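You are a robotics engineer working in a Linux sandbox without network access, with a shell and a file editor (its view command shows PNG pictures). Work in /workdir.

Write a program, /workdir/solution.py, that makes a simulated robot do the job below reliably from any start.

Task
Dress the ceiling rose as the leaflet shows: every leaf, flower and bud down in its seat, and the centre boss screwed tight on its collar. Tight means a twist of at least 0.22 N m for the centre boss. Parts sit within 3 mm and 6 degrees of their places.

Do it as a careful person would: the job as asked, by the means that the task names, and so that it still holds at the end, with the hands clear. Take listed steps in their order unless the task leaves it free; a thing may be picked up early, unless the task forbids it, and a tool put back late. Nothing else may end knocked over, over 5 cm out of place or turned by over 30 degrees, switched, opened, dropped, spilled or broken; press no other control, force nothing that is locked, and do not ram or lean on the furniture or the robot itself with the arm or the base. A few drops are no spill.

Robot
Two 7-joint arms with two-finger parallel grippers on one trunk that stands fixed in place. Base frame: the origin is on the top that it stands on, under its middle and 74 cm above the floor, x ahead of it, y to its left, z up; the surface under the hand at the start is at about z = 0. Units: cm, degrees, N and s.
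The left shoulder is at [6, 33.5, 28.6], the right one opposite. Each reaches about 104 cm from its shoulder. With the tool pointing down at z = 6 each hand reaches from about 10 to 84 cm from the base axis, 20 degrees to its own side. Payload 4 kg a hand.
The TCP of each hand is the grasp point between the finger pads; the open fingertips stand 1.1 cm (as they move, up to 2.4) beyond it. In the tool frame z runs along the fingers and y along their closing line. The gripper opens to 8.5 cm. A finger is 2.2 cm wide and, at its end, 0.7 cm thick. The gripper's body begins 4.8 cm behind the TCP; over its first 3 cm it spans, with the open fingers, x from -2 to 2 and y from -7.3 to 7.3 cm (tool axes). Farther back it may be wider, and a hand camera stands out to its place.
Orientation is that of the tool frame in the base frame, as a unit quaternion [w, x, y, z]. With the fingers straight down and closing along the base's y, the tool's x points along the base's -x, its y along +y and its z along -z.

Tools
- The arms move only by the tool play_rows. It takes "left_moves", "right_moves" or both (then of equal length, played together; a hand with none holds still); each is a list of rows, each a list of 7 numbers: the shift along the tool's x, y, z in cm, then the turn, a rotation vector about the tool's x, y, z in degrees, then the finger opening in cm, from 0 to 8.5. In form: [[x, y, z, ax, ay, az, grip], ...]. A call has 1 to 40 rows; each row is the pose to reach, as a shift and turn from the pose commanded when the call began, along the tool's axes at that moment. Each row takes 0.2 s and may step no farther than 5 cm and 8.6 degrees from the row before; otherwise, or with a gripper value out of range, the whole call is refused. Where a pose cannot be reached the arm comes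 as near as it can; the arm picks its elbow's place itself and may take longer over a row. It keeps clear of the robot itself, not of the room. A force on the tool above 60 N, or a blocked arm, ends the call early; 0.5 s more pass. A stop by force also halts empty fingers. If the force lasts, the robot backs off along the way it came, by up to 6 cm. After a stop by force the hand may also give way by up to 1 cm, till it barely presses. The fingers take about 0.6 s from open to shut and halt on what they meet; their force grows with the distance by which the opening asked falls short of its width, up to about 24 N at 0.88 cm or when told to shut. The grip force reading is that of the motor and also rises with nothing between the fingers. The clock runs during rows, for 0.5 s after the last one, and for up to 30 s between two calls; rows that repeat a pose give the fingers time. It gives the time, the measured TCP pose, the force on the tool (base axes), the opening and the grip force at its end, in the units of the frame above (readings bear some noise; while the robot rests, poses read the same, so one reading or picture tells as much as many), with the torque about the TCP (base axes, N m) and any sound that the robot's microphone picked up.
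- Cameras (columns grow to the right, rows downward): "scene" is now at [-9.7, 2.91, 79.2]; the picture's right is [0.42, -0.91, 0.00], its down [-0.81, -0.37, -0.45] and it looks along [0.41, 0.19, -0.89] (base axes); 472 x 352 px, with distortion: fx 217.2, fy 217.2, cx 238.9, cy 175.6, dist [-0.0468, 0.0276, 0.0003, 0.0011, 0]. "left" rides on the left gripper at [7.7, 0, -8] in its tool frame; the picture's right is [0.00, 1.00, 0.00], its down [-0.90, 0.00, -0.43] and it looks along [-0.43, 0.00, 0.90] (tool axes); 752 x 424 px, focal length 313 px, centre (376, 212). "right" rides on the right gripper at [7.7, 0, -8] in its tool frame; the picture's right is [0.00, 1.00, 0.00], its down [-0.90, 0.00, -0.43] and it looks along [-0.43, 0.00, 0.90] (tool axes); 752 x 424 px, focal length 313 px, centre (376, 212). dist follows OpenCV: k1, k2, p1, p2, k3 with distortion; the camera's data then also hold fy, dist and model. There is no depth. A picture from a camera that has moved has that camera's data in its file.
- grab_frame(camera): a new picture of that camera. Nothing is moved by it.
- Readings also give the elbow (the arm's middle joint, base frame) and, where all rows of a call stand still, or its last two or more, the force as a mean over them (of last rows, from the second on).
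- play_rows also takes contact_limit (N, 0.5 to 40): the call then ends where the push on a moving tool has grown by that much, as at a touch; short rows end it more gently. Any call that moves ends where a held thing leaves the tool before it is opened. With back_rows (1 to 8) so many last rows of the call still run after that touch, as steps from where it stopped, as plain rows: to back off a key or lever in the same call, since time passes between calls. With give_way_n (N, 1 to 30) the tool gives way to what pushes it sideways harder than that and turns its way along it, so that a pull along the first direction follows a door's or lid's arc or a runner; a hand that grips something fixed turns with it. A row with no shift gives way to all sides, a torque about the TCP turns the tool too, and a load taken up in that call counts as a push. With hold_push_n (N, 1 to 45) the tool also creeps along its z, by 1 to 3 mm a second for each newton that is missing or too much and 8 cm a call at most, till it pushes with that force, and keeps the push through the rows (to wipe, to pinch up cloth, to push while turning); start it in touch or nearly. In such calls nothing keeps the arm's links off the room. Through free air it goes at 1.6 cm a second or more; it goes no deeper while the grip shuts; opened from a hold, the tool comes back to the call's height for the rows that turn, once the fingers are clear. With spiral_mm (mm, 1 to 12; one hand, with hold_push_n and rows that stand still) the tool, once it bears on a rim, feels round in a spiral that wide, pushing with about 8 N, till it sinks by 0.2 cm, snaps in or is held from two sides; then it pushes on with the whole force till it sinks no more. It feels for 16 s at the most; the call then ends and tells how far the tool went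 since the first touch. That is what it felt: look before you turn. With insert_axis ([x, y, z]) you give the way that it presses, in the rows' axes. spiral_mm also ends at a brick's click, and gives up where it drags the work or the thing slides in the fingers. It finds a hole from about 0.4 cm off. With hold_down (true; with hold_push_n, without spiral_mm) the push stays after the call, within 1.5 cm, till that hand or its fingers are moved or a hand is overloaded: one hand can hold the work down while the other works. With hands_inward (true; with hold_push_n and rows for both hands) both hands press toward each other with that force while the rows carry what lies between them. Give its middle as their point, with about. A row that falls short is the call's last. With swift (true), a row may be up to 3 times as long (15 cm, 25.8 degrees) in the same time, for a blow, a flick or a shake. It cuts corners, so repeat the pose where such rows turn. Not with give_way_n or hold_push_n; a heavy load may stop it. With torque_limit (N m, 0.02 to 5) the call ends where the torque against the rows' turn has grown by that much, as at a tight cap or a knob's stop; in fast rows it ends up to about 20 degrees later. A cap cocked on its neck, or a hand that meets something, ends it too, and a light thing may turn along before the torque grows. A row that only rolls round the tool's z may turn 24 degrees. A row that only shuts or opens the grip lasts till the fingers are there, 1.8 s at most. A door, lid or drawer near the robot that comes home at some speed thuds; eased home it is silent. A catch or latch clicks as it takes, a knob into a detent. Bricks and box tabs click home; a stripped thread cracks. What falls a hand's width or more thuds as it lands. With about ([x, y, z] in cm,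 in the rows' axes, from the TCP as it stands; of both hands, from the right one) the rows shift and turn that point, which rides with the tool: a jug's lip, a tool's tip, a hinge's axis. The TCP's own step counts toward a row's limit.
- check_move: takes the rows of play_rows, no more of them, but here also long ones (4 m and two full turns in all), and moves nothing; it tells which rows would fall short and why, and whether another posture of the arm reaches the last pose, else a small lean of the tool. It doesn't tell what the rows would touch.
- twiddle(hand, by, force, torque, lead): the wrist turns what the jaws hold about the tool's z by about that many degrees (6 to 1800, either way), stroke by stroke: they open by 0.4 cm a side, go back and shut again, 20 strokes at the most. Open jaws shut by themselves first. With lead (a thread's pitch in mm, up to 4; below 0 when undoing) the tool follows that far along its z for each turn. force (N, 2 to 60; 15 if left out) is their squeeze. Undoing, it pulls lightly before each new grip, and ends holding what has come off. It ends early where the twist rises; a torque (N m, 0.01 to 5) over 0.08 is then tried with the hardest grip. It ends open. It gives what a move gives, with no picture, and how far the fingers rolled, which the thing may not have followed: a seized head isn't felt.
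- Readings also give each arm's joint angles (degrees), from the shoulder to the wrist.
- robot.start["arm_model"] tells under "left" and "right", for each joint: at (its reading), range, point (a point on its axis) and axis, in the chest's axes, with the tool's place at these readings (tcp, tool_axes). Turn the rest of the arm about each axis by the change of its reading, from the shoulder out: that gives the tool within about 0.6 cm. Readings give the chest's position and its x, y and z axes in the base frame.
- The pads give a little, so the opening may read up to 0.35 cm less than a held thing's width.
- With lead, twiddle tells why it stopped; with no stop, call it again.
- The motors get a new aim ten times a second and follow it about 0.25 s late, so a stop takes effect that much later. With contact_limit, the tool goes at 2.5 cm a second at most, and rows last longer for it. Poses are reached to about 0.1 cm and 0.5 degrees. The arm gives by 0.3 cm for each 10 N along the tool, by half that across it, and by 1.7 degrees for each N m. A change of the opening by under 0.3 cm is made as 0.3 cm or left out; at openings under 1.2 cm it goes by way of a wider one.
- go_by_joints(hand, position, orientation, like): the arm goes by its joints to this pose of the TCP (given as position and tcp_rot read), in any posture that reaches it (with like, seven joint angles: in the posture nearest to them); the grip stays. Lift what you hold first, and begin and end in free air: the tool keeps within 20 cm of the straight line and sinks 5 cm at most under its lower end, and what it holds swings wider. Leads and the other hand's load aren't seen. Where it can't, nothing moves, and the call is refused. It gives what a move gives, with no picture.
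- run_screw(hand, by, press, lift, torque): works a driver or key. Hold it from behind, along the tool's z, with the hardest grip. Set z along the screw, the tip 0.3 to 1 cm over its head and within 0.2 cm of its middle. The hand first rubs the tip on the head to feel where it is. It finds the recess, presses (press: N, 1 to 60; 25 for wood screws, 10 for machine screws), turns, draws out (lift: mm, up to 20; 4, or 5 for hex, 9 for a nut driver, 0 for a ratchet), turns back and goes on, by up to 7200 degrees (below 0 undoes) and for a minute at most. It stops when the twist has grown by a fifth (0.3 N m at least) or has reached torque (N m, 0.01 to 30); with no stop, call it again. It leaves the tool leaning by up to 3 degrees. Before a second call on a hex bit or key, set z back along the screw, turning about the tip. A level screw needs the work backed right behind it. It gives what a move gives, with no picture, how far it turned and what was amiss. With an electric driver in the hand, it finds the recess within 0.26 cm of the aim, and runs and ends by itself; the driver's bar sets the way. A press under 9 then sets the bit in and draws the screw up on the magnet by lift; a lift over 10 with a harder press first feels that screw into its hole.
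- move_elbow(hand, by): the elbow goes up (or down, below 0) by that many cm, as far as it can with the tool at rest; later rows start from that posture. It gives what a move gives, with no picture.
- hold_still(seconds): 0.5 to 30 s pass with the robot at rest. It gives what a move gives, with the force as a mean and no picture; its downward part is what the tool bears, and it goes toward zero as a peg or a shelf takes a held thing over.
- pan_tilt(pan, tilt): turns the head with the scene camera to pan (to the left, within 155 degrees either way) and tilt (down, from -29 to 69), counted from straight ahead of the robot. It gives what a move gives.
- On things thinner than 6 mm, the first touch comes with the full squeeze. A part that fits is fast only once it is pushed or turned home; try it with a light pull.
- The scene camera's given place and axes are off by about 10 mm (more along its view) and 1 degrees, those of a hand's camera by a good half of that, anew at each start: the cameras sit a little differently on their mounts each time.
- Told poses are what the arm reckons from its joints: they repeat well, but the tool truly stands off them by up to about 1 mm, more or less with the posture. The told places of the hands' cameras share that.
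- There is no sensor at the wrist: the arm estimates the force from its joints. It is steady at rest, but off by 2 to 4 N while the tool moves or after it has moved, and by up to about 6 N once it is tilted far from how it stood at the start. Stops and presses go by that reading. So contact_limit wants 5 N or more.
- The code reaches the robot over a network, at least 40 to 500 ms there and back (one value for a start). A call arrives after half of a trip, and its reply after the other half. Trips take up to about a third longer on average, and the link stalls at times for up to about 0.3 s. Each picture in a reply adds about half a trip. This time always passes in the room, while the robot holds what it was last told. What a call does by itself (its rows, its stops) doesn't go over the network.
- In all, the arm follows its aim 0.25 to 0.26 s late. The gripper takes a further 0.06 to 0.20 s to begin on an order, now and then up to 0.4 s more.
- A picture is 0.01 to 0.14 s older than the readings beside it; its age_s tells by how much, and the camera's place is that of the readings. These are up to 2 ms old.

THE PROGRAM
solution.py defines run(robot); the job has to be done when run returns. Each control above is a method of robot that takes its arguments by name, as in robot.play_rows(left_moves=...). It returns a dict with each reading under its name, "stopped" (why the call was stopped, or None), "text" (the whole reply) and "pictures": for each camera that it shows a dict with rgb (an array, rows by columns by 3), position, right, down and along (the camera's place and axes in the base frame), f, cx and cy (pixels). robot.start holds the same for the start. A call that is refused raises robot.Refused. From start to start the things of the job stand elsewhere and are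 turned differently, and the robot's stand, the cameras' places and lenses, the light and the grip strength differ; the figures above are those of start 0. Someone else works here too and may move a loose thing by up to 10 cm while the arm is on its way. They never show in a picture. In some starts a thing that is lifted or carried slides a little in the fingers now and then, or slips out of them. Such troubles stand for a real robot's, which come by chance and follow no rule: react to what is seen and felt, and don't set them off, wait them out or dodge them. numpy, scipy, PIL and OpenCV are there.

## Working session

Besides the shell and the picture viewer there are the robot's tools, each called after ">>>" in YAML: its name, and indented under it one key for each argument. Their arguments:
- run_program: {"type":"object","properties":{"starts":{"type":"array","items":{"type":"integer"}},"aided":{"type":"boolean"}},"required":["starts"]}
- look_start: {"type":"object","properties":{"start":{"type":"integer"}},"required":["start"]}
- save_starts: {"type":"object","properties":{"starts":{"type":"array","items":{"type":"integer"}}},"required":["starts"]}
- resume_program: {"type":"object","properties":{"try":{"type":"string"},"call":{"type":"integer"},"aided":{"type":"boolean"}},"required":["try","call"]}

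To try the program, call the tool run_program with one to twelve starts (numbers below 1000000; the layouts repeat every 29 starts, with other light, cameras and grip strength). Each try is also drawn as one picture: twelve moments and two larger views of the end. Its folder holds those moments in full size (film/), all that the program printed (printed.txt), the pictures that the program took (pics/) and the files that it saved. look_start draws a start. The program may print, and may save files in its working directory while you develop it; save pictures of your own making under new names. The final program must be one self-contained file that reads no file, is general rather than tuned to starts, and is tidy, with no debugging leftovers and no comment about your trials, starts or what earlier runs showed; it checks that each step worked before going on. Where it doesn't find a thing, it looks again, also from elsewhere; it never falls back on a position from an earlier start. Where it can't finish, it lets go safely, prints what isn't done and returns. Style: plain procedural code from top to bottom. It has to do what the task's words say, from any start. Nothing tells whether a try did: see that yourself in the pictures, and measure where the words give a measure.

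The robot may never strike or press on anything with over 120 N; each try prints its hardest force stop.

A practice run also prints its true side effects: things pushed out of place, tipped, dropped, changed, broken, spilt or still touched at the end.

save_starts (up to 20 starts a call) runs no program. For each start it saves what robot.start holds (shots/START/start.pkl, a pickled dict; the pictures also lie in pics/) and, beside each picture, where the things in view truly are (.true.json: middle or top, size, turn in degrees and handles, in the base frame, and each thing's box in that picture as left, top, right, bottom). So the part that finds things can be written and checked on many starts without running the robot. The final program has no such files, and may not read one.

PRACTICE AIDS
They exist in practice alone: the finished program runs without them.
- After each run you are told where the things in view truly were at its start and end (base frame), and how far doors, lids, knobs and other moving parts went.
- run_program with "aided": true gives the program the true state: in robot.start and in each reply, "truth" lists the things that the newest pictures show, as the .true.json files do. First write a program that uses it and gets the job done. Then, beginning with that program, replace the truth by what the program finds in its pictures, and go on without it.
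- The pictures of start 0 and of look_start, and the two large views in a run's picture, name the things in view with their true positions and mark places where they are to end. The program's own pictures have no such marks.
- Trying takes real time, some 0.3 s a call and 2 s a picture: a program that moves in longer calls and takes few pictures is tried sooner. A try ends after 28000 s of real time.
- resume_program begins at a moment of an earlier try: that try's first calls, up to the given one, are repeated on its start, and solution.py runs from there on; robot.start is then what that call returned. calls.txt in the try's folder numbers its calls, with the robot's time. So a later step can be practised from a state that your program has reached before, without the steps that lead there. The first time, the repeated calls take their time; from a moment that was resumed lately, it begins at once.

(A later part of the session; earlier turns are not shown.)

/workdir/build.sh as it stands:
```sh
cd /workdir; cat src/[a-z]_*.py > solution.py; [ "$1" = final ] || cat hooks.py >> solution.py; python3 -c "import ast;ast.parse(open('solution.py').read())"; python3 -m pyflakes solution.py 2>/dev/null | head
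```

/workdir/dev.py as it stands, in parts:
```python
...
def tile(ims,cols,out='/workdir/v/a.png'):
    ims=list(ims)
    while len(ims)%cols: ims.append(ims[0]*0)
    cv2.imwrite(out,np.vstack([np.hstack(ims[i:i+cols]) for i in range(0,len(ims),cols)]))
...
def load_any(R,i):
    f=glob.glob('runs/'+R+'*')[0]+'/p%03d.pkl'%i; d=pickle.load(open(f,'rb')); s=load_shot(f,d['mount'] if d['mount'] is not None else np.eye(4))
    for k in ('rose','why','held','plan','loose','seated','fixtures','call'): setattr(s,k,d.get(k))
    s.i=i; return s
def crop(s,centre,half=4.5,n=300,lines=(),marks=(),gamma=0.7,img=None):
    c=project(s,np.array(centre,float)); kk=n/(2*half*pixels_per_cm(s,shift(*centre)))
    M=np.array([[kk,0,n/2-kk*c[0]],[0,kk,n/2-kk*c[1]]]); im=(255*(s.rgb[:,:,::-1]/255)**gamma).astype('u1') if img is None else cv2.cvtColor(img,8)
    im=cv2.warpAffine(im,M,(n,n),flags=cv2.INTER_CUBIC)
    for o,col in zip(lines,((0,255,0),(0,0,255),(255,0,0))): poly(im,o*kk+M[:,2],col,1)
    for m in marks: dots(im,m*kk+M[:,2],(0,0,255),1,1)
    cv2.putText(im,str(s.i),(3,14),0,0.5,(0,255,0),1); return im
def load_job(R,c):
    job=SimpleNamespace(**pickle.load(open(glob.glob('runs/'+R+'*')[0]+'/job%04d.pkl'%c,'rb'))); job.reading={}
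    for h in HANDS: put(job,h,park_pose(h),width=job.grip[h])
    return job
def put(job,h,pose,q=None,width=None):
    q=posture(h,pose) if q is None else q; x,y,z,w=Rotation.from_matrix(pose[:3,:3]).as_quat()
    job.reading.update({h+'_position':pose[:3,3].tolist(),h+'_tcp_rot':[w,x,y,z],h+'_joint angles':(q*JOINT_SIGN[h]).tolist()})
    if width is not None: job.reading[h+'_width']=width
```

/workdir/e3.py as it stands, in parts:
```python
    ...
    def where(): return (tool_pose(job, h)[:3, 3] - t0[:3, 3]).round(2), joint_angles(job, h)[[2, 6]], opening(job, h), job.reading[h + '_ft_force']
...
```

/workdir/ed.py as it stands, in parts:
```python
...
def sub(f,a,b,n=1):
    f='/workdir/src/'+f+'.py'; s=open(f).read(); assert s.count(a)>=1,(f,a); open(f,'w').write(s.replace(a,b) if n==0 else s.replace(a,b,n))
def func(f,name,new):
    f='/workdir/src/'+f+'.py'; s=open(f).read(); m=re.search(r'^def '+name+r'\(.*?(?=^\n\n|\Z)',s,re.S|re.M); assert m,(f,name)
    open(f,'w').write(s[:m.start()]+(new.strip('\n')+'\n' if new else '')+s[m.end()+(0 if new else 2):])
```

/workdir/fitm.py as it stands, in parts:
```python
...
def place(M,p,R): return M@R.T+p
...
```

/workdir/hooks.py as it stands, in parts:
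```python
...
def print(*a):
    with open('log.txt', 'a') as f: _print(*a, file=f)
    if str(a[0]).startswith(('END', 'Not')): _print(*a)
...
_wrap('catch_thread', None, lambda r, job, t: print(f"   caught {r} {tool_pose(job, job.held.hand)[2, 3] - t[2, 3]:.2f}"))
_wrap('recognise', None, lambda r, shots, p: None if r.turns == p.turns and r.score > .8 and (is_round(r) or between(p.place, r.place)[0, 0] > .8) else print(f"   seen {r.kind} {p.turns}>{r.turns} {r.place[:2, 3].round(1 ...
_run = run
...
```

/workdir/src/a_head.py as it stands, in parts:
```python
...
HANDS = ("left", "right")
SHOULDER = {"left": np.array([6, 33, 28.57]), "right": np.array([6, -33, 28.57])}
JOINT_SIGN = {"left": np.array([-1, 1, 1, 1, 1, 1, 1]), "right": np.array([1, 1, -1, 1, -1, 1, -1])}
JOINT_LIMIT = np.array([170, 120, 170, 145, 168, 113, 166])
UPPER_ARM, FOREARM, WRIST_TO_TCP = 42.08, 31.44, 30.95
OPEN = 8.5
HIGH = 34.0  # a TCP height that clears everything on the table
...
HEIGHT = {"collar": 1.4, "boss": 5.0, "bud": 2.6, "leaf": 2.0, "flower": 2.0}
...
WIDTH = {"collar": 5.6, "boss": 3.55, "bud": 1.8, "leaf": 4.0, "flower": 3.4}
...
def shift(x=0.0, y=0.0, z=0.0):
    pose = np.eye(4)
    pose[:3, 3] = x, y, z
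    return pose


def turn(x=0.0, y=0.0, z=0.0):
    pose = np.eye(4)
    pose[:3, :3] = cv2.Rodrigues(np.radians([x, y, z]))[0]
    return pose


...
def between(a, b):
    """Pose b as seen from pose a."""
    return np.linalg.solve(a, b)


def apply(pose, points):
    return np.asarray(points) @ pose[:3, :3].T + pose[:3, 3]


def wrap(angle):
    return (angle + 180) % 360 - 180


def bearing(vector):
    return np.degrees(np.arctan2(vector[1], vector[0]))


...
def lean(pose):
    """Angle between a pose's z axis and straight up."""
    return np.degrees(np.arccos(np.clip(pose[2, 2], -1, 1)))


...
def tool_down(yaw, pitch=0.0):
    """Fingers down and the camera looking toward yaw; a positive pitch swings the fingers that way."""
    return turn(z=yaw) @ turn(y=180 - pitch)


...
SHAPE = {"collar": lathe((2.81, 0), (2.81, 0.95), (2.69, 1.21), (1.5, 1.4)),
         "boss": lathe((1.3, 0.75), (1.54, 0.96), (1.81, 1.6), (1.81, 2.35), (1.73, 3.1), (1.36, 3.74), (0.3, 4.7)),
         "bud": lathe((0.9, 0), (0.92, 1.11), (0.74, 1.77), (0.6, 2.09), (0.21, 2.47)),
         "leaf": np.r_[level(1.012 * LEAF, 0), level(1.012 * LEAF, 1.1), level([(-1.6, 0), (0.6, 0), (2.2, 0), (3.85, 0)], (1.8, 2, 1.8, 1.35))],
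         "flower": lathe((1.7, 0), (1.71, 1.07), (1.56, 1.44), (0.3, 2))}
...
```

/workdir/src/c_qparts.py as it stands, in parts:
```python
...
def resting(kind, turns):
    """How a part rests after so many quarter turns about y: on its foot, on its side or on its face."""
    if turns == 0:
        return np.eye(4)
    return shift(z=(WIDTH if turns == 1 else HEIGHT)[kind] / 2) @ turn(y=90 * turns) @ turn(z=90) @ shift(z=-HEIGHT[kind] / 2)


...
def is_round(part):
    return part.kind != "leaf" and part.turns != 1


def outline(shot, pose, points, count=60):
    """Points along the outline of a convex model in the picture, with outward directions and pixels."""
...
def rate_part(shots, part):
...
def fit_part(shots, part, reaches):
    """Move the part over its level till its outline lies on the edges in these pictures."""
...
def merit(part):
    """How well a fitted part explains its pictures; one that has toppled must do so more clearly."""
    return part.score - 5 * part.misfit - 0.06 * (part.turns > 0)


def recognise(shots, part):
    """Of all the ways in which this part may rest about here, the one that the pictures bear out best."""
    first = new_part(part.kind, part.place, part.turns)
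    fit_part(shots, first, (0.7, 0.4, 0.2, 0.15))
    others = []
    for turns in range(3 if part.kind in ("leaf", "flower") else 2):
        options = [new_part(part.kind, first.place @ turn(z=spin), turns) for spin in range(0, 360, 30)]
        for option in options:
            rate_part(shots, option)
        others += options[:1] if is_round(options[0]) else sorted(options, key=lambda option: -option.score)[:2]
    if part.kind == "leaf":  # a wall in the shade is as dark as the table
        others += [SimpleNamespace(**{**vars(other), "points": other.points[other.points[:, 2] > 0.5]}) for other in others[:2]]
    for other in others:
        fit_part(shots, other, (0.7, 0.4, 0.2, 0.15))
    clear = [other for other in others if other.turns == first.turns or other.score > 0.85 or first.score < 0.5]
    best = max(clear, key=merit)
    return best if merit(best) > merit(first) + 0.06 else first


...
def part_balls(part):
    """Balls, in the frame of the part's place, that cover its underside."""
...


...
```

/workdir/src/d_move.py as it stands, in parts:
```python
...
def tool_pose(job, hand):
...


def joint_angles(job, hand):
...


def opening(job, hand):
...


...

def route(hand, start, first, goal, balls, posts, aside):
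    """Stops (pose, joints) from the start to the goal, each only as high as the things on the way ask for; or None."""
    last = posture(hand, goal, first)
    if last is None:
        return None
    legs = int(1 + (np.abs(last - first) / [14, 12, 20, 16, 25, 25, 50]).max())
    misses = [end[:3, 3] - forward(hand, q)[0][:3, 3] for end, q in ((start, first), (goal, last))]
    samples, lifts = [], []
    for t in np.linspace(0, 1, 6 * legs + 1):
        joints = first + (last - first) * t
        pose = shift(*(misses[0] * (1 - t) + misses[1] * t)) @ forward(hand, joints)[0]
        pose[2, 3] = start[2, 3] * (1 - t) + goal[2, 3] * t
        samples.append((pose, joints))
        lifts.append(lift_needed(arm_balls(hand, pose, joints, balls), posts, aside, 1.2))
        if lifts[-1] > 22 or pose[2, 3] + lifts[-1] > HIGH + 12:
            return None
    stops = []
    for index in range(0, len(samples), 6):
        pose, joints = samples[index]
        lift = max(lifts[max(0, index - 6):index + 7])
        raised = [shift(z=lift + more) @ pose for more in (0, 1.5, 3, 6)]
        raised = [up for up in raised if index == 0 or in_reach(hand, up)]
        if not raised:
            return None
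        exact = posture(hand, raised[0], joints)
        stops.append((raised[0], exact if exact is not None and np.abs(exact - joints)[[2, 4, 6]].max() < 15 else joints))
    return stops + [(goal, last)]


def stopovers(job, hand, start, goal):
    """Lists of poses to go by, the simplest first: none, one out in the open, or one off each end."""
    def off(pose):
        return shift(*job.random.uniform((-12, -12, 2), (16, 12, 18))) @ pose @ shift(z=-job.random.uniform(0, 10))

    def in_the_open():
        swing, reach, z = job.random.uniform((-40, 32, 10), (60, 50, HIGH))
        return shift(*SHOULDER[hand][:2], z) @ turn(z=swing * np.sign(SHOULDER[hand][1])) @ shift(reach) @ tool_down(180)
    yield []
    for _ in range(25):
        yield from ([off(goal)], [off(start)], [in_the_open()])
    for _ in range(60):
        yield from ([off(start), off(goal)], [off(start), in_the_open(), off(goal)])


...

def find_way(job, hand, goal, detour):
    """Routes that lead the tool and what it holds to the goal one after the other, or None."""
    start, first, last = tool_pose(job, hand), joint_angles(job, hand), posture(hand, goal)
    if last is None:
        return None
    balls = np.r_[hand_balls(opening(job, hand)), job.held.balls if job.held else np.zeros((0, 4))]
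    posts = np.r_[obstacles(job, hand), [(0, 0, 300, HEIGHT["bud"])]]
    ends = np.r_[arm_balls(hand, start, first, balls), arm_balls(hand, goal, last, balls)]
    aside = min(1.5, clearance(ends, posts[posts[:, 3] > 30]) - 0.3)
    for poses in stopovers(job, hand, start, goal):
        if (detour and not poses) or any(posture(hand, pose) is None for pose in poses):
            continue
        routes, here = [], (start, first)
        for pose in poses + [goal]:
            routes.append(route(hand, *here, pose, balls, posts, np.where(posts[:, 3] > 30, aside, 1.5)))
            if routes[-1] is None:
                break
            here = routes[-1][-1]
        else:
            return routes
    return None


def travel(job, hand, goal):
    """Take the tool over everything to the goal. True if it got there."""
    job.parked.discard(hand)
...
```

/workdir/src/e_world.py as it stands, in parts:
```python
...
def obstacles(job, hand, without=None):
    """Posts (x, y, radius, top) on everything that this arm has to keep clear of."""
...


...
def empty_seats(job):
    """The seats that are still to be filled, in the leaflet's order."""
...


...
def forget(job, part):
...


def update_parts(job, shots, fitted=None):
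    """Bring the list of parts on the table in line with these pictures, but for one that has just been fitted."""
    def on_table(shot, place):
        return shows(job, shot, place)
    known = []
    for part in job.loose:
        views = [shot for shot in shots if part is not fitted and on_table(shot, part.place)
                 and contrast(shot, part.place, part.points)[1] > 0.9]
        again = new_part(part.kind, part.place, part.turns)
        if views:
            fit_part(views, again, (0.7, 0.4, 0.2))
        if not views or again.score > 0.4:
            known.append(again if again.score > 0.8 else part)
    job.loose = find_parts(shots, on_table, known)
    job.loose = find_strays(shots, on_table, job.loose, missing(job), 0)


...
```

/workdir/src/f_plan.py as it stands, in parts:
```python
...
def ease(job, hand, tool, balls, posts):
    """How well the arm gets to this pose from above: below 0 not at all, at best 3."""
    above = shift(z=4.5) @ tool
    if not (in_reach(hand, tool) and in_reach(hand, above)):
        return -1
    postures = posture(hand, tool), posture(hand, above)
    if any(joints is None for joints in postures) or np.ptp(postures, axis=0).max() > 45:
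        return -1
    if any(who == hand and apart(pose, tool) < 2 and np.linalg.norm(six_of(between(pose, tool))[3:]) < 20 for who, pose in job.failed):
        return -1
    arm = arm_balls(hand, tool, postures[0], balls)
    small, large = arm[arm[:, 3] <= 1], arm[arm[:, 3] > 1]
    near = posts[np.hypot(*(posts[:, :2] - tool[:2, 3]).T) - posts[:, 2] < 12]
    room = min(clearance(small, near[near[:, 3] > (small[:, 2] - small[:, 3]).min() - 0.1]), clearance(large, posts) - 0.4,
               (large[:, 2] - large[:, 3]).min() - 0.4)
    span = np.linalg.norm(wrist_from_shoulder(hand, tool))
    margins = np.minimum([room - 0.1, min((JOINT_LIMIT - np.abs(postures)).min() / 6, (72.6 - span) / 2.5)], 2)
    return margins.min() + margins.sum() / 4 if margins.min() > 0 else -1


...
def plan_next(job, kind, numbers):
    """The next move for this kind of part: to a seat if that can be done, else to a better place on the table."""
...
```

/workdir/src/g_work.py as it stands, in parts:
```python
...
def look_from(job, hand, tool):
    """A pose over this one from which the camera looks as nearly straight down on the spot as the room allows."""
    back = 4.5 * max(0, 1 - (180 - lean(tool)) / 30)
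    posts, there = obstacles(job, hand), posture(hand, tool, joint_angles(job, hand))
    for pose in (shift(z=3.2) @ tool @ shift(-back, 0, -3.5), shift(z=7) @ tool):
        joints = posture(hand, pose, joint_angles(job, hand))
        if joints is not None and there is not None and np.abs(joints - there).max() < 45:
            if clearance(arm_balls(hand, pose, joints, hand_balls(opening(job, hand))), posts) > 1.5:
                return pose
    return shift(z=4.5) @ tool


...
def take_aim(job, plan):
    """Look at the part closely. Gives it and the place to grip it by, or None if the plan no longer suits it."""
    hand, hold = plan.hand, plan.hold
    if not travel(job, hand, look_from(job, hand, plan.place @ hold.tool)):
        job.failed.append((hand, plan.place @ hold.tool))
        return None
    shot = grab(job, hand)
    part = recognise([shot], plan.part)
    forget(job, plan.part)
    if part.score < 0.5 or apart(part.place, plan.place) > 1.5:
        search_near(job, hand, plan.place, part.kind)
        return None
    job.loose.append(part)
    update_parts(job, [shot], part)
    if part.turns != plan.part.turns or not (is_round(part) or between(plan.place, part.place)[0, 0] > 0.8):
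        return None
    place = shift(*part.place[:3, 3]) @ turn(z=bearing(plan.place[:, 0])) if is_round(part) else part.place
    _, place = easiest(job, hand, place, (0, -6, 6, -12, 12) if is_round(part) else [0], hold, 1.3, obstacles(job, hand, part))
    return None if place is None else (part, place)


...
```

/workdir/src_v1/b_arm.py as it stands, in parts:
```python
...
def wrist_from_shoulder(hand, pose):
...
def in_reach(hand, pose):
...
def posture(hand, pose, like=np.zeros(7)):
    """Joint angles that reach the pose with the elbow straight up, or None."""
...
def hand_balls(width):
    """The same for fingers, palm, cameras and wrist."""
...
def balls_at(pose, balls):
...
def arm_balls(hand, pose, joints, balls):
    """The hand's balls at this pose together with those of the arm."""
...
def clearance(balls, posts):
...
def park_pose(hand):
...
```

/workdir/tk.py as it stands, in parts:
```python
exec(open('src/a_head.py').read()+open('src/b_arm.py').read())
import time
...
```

```bash
cd /workdir; export OMP_NUM_THREADS=1; cat ed.py; cat > p.py <<'E'
from ed import *
sub('a_head','JOINT_LIMIT = np.array([170, 120, 170, 145, 168, 113, 166])\n','''JOINT_HIGH = np.array([170, 120, 170, 145, 168, 113, 166])
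JOINT_LOW = np.array([-170, -120, -170, -145, -168, 10, -166])  # the wrist is never straightened
''')
func('b_arm','posture','''def posture(hand, pose):
    """Joint angles that reach the pose with the elbow straight up, or None."""
    if not in_reach(hand, pose):
        return None
    wrist = wrist_from_shoulder(hand, pose)
    span = np.linalg.norm(wrist)
    bend = np.degrees(np.arccos((span**2 - UPPER_ARM**2 - FOREARM**2) / (2 * UPPER_ARM * FOREARM)))
    rise = np.degrees(np.arccos((span**2 + UPPER_ARM**2 - FOREARM**2) / (2 * UPPER_ARM * span)))
    arm = [bearing(wrist), np.degrees(np.arccos(wrist[2] / span)) - rise, 0, bend]
    rest = between(turn(z=arm[0]) @ turn(y=arm[1] + bend), pose)
    joints = np.r_[arm, bearing(rest[:, 2]), lean(rest), bearing([rest[2, 0], -rest[2, 1]])]
    return joints if joint_room(joints) > 0 else None


def joint_room(joints):
    return np.minimum(JOINT_HIGH - joints, joints - JOINT_LOW).min()
''')
sub('b_arm','''def wrap(angle):
    return (angle + 180) % 360 - 180


''','') if 'def wrap' in open('src/b_arm.py').read() else sub('a_head','''def wrap(angle):
    return (angle + 180) % 360 - 180


''','')
sub('d_move','last = posture(hand, goal, first)','last = posture(hand, goal)')
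sub('d_move','exact = posture(hand, raised[0], joints)','exact = posture(hand, raised[0])')
func('d_move','stopovers','''def stopovers(job, hand, ends, first, last):
    """Poses to go by, with their joints: a little off either end, or upright somewhere round the shoulder."""
    draw = job.random.uniform
    for _ in range(150):
        near = [shift(*draw((-10, -10, 2), (10, 10, 14))) @ end @ shift(z=-draw(0, 10)) @ turn(*draw(-15, 15, 3)) for end in ends]
        swing, _, _, _, _, _, spin = first + (last - first) * draw(-0.1, 1.1, 7)
        upright = shift(*SHOULDER[hand][:2], draw(10, HIGH)) @ turn(z=swing) @ shift(17 + 30 * draw() ** 2) @ tool_down(180 - spin)
        yield from ((pose, posture(hand, pose)) for pose in [upright] + near if posture(hand, pose) is not None)
''')
func('d_move','find_way','''def find_way(job, hand, goal, detour):
    """Routes that lead the tool and what it holds to the goal one after the other, or None."""
    start, first, last = tool_pose(job, hand), joint_angles(job, hand), posture(hand, goal)
    if last is None:
        return None
    balls = np.r_[hand_balls(opening(job, hand)), job.held.balls if job.held else np.zeros((0, 4))]
    posts = np.r_[obstacles(job, hand), [(0, 0, 300, HEIGHT["bud"])]]
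    ends = np.r_[arm_balls(hand, start, first, balls), arm_balls(hand, goal, last, balls)]
    aside = np.where(posts[:, 3] > 30, min(1.5, clearance(ends, posts[posts[:, 3] > 30]) - 0.3), 1.5)
    direct = not detour and route(hand, (start, first), (goal, last), balls, posts, aside)
    if direct:
        return [direct]
    from_start, to_goal = [((start, first), [])], [((goal, last), [])]
    for stop in stopovers(job, hand, (start, goal), first, last):
        (a, before), (b, after) = (min(tree, key=lambda node: np.abs((node[0][1] - stop[1]) / LEG).max() + len(node[1]))
                                   for tree in (from_start, to_goal))
        there, onward = route(hand, a, stop, balls, posts, aside), route(hand, stop, b, balls, posts, aside)
        if there and onward:
            return before + [there, onward] + after
        if there:
            from_start.append((stop, before + [there]))
        if onward:
            to_goal.append((stop, [onward] + after))
    return None
''')
sub('d_move','''def route(hand, start, first, goal, balls, posts, aside):
    """Stops (pose, joints) from the start to the goal, each only as high as the things on the way ask for; or None."""
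    last = posture(hand, goal)
    if last is None:
        return None
    legs = int(1 + (np.abs(last - first) / [14, 12, 20, 16, 25, 25, 50]).max())
''','''def route(hand, here, there, balls, posts, aside):
    """Stops (pose, joints) from here to there, each only as high as the things on the way ask for; or None."""
    (start, first), (goal, last) = here, there
    legs = int(1 + np.abs((last - first) / LEG).max())
''')
sub('a_head','UPPER_ARM, FOREARM','LEG = np.array([14, 12, 20, 16, 25, 25, 50])  # how far each joint may turn in one leg of a route\nUPPER_ARM, FOREARM')
sub('f_plan','(JOINT_LIMIT - np.abs(postures)).min() / 6','joint_room(np.array(postures)) / 6')
sub('g_work','posture(hand, tool, joint_angles(job, hand))','posture(hand, tool)')
sub('g_work','posture(hand, pose, joint_angles(job, hand))','posture(hand, pose)')
sub('g_work','''    return None if place is None else (part, place)
''','''    if place is None:
        job.failed.append((hand, plan.place @ hold.tool))
        return None
    return part, place
''')
func('c_qparts','new_part','''def shapes(kind, turns):
    """The shapes that a part may show when it rests in this way."""
    points = apply(resting(kind, turns), SHAPE[kind])
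    if kind != "leaf" or turns == 2:
        return [points]
    if turns == 0:  # a wall in the shade is as dark as the table
        return [points, points[points[:, 2] > 0.5]]
    rocked = shift(z=1.82) @ turn(x=-12.5) @ shift(z=-WIDTH["leaf"] / 2)  # onto a flat of its edge
    return [apply(rocked, points) * [1, side, 1] for side in (1, -1)]


def new_part(kind, place, turns=0, shape=0):
    """A part whose pose is place @ rest: place is level, rest is the way it stands or lies there."""
    return SimpleNamespace(kind=kind, place=place, turns=turns, rest=resting(kind, turns), points=shapes(kind, turns)[shape],
                           score=0.0, misfit=1.0)
''')
func('c_qparts','recognise','''def recognise(shots, part):
    """Of all the ways in which this part may rest about here, the one that the pictures bear out best."""
    first = new_part(part.kind, part.place, part.turns)
    fit_part(shots, first, (0.7, 0.4, 0.2, 0.15))
    others = []
    for turns in range(3 if part.kind in ("leaf", "flower") else 2):
        for shape in range(len(shapes(part.kind, turns))):
            options = [new_part(part.kind, first.place @ turn(z=spin), turns, shape) for spin in range(0, 360, 30)]
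            for option in options:
                rate_part(shots, option)
            others += options[:1] if is_round(options[0]) else sorted(options, key=lambda option: -option.score)[:2]
    for other in others:
        fit_part(shots, other, (0.7, 0.4, 0.2, 0.15))
    clear = [other for other in others if other.turns == first.turns or other.score > 0.85 or first.score < 0.5]
    best = max(clear, key=merit)
    return best if merit(best) > merit(first) + 0.06 else first
''')
E
python3 p.py; sh build.sh; cat > t.py <<'E'
from dev import *
print([ (p[:,2].min().round(2),p[:,2].max().round(2)) for p in shapes('leaf',1)])
ims=[]
for i in (114,115,118,119,120,126,136,137,138,140,142,143):
    s=load_any('019_start15',i)
    p=s.plan.part; r=recognise([s],p)
    ims.append(crop(s,p.place[:3,3]+[0,0,1.5],6,250,[outline(s,r.place,r.points)[2]]))
    print(i,s.why,p.turns,round(bearing(p.place[:,0])),'rec',r.turns,round(r.score,2),round(r.misfit,3),r.place[:2,3],round(bearing(r.place[:,0])))
tile(ims,4)
E
python3 t.py
```

```text
import re
def sub(f,a,b,n=1):
    f='/workdir/src/'+f+'.py'; s=open(f).read(); assert s.count(a)>=1,(f,a); open(f,'w').write(s.replace(a,b) if n==0 else s.replace(a,b,n))
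def func(f,name,new):
    f='/workdir/src/'+f+'.py'; s=open(f).read(); m=re.search(r'^def '+name+r'\(.*?(?=^\n\n|\Z)',s,re.S|re.M); assert m,(f,name)
    open(f,'w').write(s[:m.start()]+(new.strip('\n')+'\n' if new else '')+s[m.end()+(0 if new else 2):])
[(np.float64(-0.29), np.float64(3.66)), (np.float64(-0.29), np.float64(3.66))]
114 take_aim 1 90 rec 1 0.82 0.128 [30.493 38.853] 118
115 pick_up 1 90 rec 1 0.83 0.101 [30.513 38.889] 128
118 take_aim 1 31 rec 1 0.95 0.078 [32.625 35.856] 41
119 pick_up 1 31 rec 2 0.95 0.079 [31.886 35.134] 41
120 take_aim 1 60 rec 1 0.79 0.136 [30.178 39.159] 87
126 take_aim 1 0 rec 1 0.81 0.114 [26.628 39.536] 31
136 take_aim 1 120 rec 2 0.61 0.115 [27.317 42.709] -34
137 take_aim 1 151 rec 1 0.85 0.111 [26.846 43.226] 135
138 pick_up 1 151 rec 1 0.79 0.107 [26.887 42.235] -65
140 take_aim 1 144 rec 1 0.67 0.117 [26.253 43.004] 110
142 take_aim 1 120 rec 1 0.64 0.126 [26.835 43.155] 169
143 take_aim 1 148 rec 1 0.86 0.11 [26.854 43.202] 130
```

View /workdir/v/a.png

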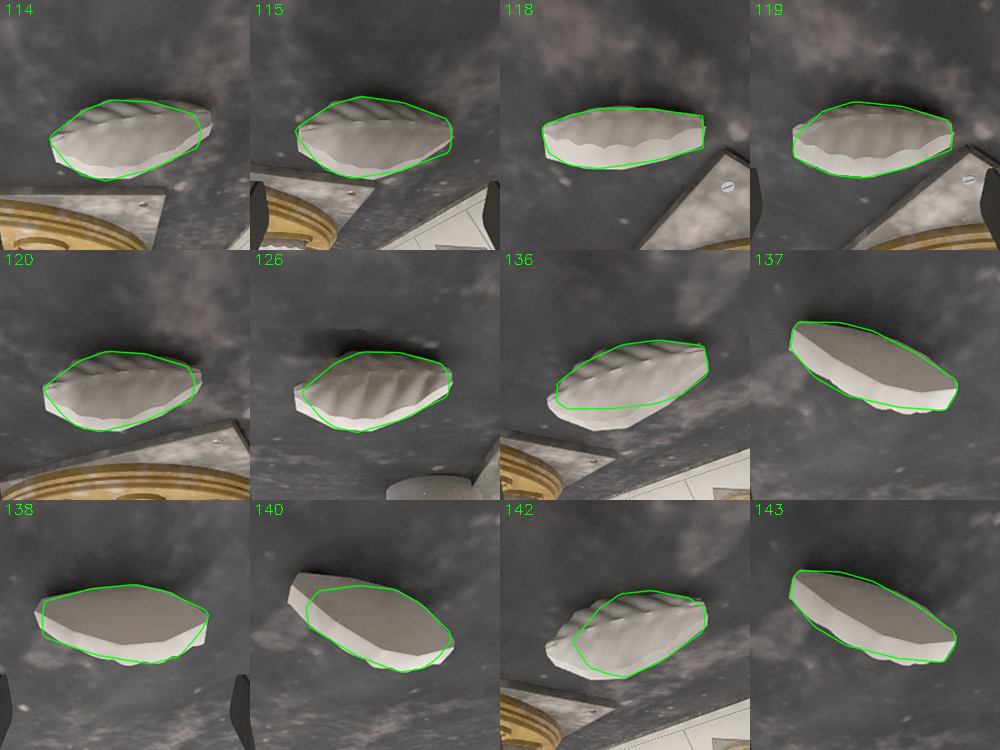

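```bash
cd /workdir; export OMP_NUM_THREADS=1; sed -i 's/turn(x=-12.5)/turn(x=12.5)/' src/c_qparts.py; python3 t.py
```

```text
[(np.float64(-0.02), np.float64(3.93)), (np.float64(-0.02), np.float64(3.93))]
114 take_aim 1 90 rec 1 0.92 0.044 [31.297 39.141] 91
115 pick_up 1 90 rec 1 0.96 0.033 [31.284 39.141] 91
118 take_aim 1 31 rec 1 1.0 0.055 [32.806 35.553] 31
119 pick_up 1 31 rec 1 0.99 0.027 [32.784 35.529] 31
120 take_aim 1 60 rec 1 0.92 0.044 [30.852 38.91 ] 55
126 take_aim 1 0 rec 1 0.9 0.03 [26.806 39.059] -5
136 take_aim 1 120 rec 1 0.96 0.041 [26.815 43.22 ] 136
137 take_aim 1 151 rec 1 0.98 0.034 [26.825 43.228] 135
138 pick_up 1 151 rec 1 0.98 0.022 [26.788 43.247] 135
140 take_aim 1 144 rec 1 0.99 0.021 [26.879 43.224] 126
142 take_aim 1 120 rec 1 0.97 0.037 [26.857 43.192] 131
143 take_aim 1 148 rec 1 0.99 0.031 [26.832 43.208] 130
```

View /workdir/v/a.png

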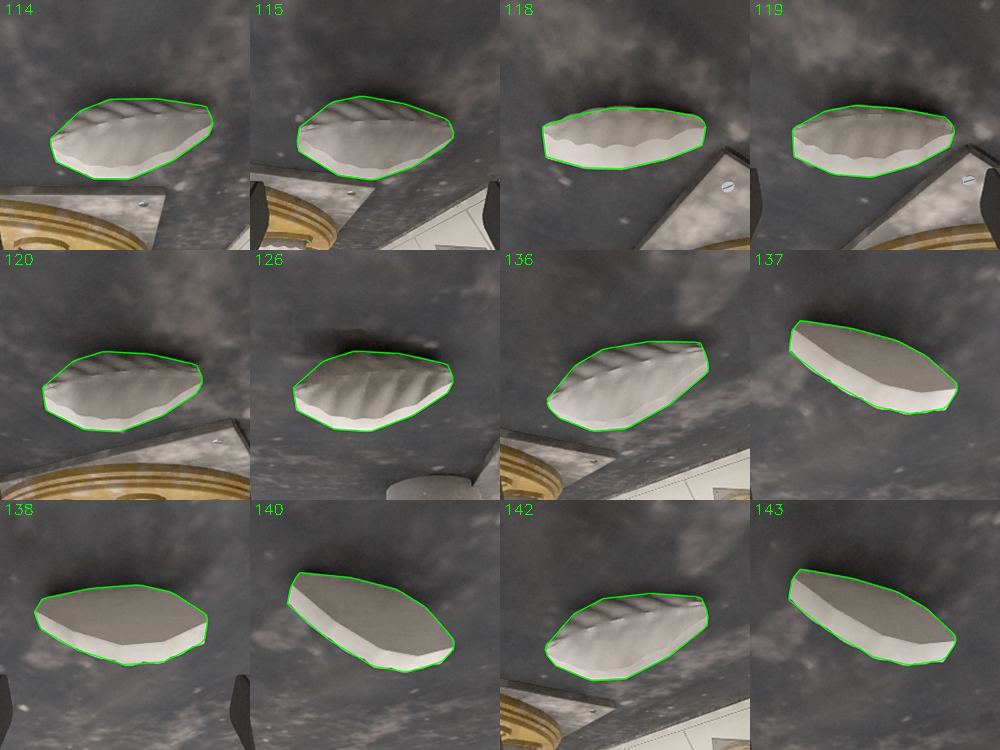

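```bash
cd /workdir; export OMP_NUM_THREADS=1; cat > t3.py <<'E'
from dev import *
def sim(R,verbose=True):
    c=int(sorted(glob.glob(glob.glob('runs/'+R+'*')[0]+'/job*.pkl'))[0][-8:-4]); job=load_job(R,c); print(R,job.rose['left'][:2,3].round()); T=time.time(); job.parked=set(HANDS); legs=0; moves=0
    def go(h,goal):
        nonlocal legs
        t=time.time(); job.parked.discard(h); r=find_way(job,h,goal,False)
        if r is None: print('[NO WAY',h,goal[:3,3].round(),'%.0fs]'%(time.time()-t),end=' '); return False
        n=sum(len(s)-2 for s in r); legs+=n
        if len(r)>2 or time.time()-t>3: print('[via%d %dlegs %.0fs]'%(len(r)-1,n,time.time()-t),end=' ')
        put(job,h,goal); return True
    for _ in range(60):
        if not empty_seats(job): break
        kind=empty_seats(job)[0][0]; t=time.time(); p=plan_next(job,kind,[n for k,n in empty_seats(job) if k==kind])
        if p is None: print('NO PLAN',kind,[q.place[:2,3] for q in job.loose if q.kind==kind]); break
        if p.seat is None or abs(p.hold.pitch)>8 or p.score<1.5: print(kind,p.part.turns or '',p.hand[0],p.place[:2,3].round(),'p%d w%.0f'%(p.hold.pitch,p.hold.width),'#%d'%p.seat[1] if p.seat else p.goal[:2,3].round(),round(p.score,1),'%.0fs'%(time.time()-t),end='; ')
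        h=p.hand; o=HANDS[h=='left']; moves+=1
        if o not in job.parked: go(o,park_pose(o)); job.parked.add(o)
        job.reading[h+'_width']=min(8.5,p.hold.width+1.3); tool=p.place@p.hold.tool
        if not go(h,look_from(job,h,tool)): job.failed.append((h,tool)); continue
        forget(job,p.part); put(job,h,shift(z=4.2)@tool,width=p.hold.width); q=new_part(kind,p.goal,p.turns)
        pose=between(tool,p.place)@p.part.rest
        job.held=SimpleNamespace(hand=h,width=p.hold.width,pose=pose,balls=balls_at(pose@np.linalg.inv(q.rest),part_balls(q)))
        t2=p.goal@q.rest@np.linalg.inv(pose)
        go(h,shift(z={"collar": 3.1, "boss": 1.9}.get(kind, 1.35) if p.seat else 4.2)@t2); job.held=None; put(job,h,shift(z=4.5)@t2,width=min(8.5,p.hold.width+.8))
        if p.seat: job.seated[p.seat]=q; go(h,look_from(job,h,t2))
        else: job.loose.append(q)
    print('\n  moves',moves,'legs',legs,'time',round(time.time()-T))
for R in sys.argv[1:]: sim(R)
E
python3 t3.py 019_start15 > v/o1 2>&1 & python3 t3.py 019_start19 > v/o2 2>&1; wait; cat v/o1 v/o2
```

```text
019_start15 [19. 15.]
boss 1 l [36. 53.] p26 w4 [ 39. -33.] 3.2 0s; bud  r [-9. -8.] p16 w2 #5 1.6 1s; [via5 14legs 2s] [via4 13legs 2s] bud  l [ 7. -8.] p16 w2 #1 1.2 1s; bud  r [-2. 11.] p-38 w2 [ 35. -13.] 2.7 0s; leaf  r [29. 42.] p16 w4 #0 1.3 0s; [via2 16legs 0s] leaf  l [19. 48.] p30 w4 [31. 47.] 3.3 0s; leaf  l [15. 37.] p45 w4 [23. 35.] 1.5 1s; leaf  l [-7. 40.] p38 w4 [23. 35.] 3.2 1s; leaf  l [-6. 21.] p30 w8 [23. 39.] 2.5 0s; [via4 20legs 5s] [via4 15legs 1s] [via3 14legs 0s] [via2 12legs 0s] flower  r [ 19. -16.] p8 w3 #3 1.0 0s; flower  l [  0. -19.] p-30 w3 [ 11. -13.] 3.2 0s; flower  r [ 11. -13.] p8 w3 #2 0.6 0s; 
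  moves 27 legs 552 time 22
019_start19 [ 34. -20.]
boss 1 r [11.  3.] p20 w4 [18. 16.] 3.0 0s; boss 1 l [18. 16.] p26 w4 [46. 24.] 3.1 0s; leaf  l [  5. -17.] p-20 w8 [ 10. -12.] 2.2 0s; flower  r [ 19. -46.] p16 w3 #3 1.0 0s; flower  l [ 15. -25.] p8 w3 #4 0.9 0s; 
  moves 23 legs 318 time 9
```

```bash
cd /workdir; sh build.sh
```

```text
(no output)
```

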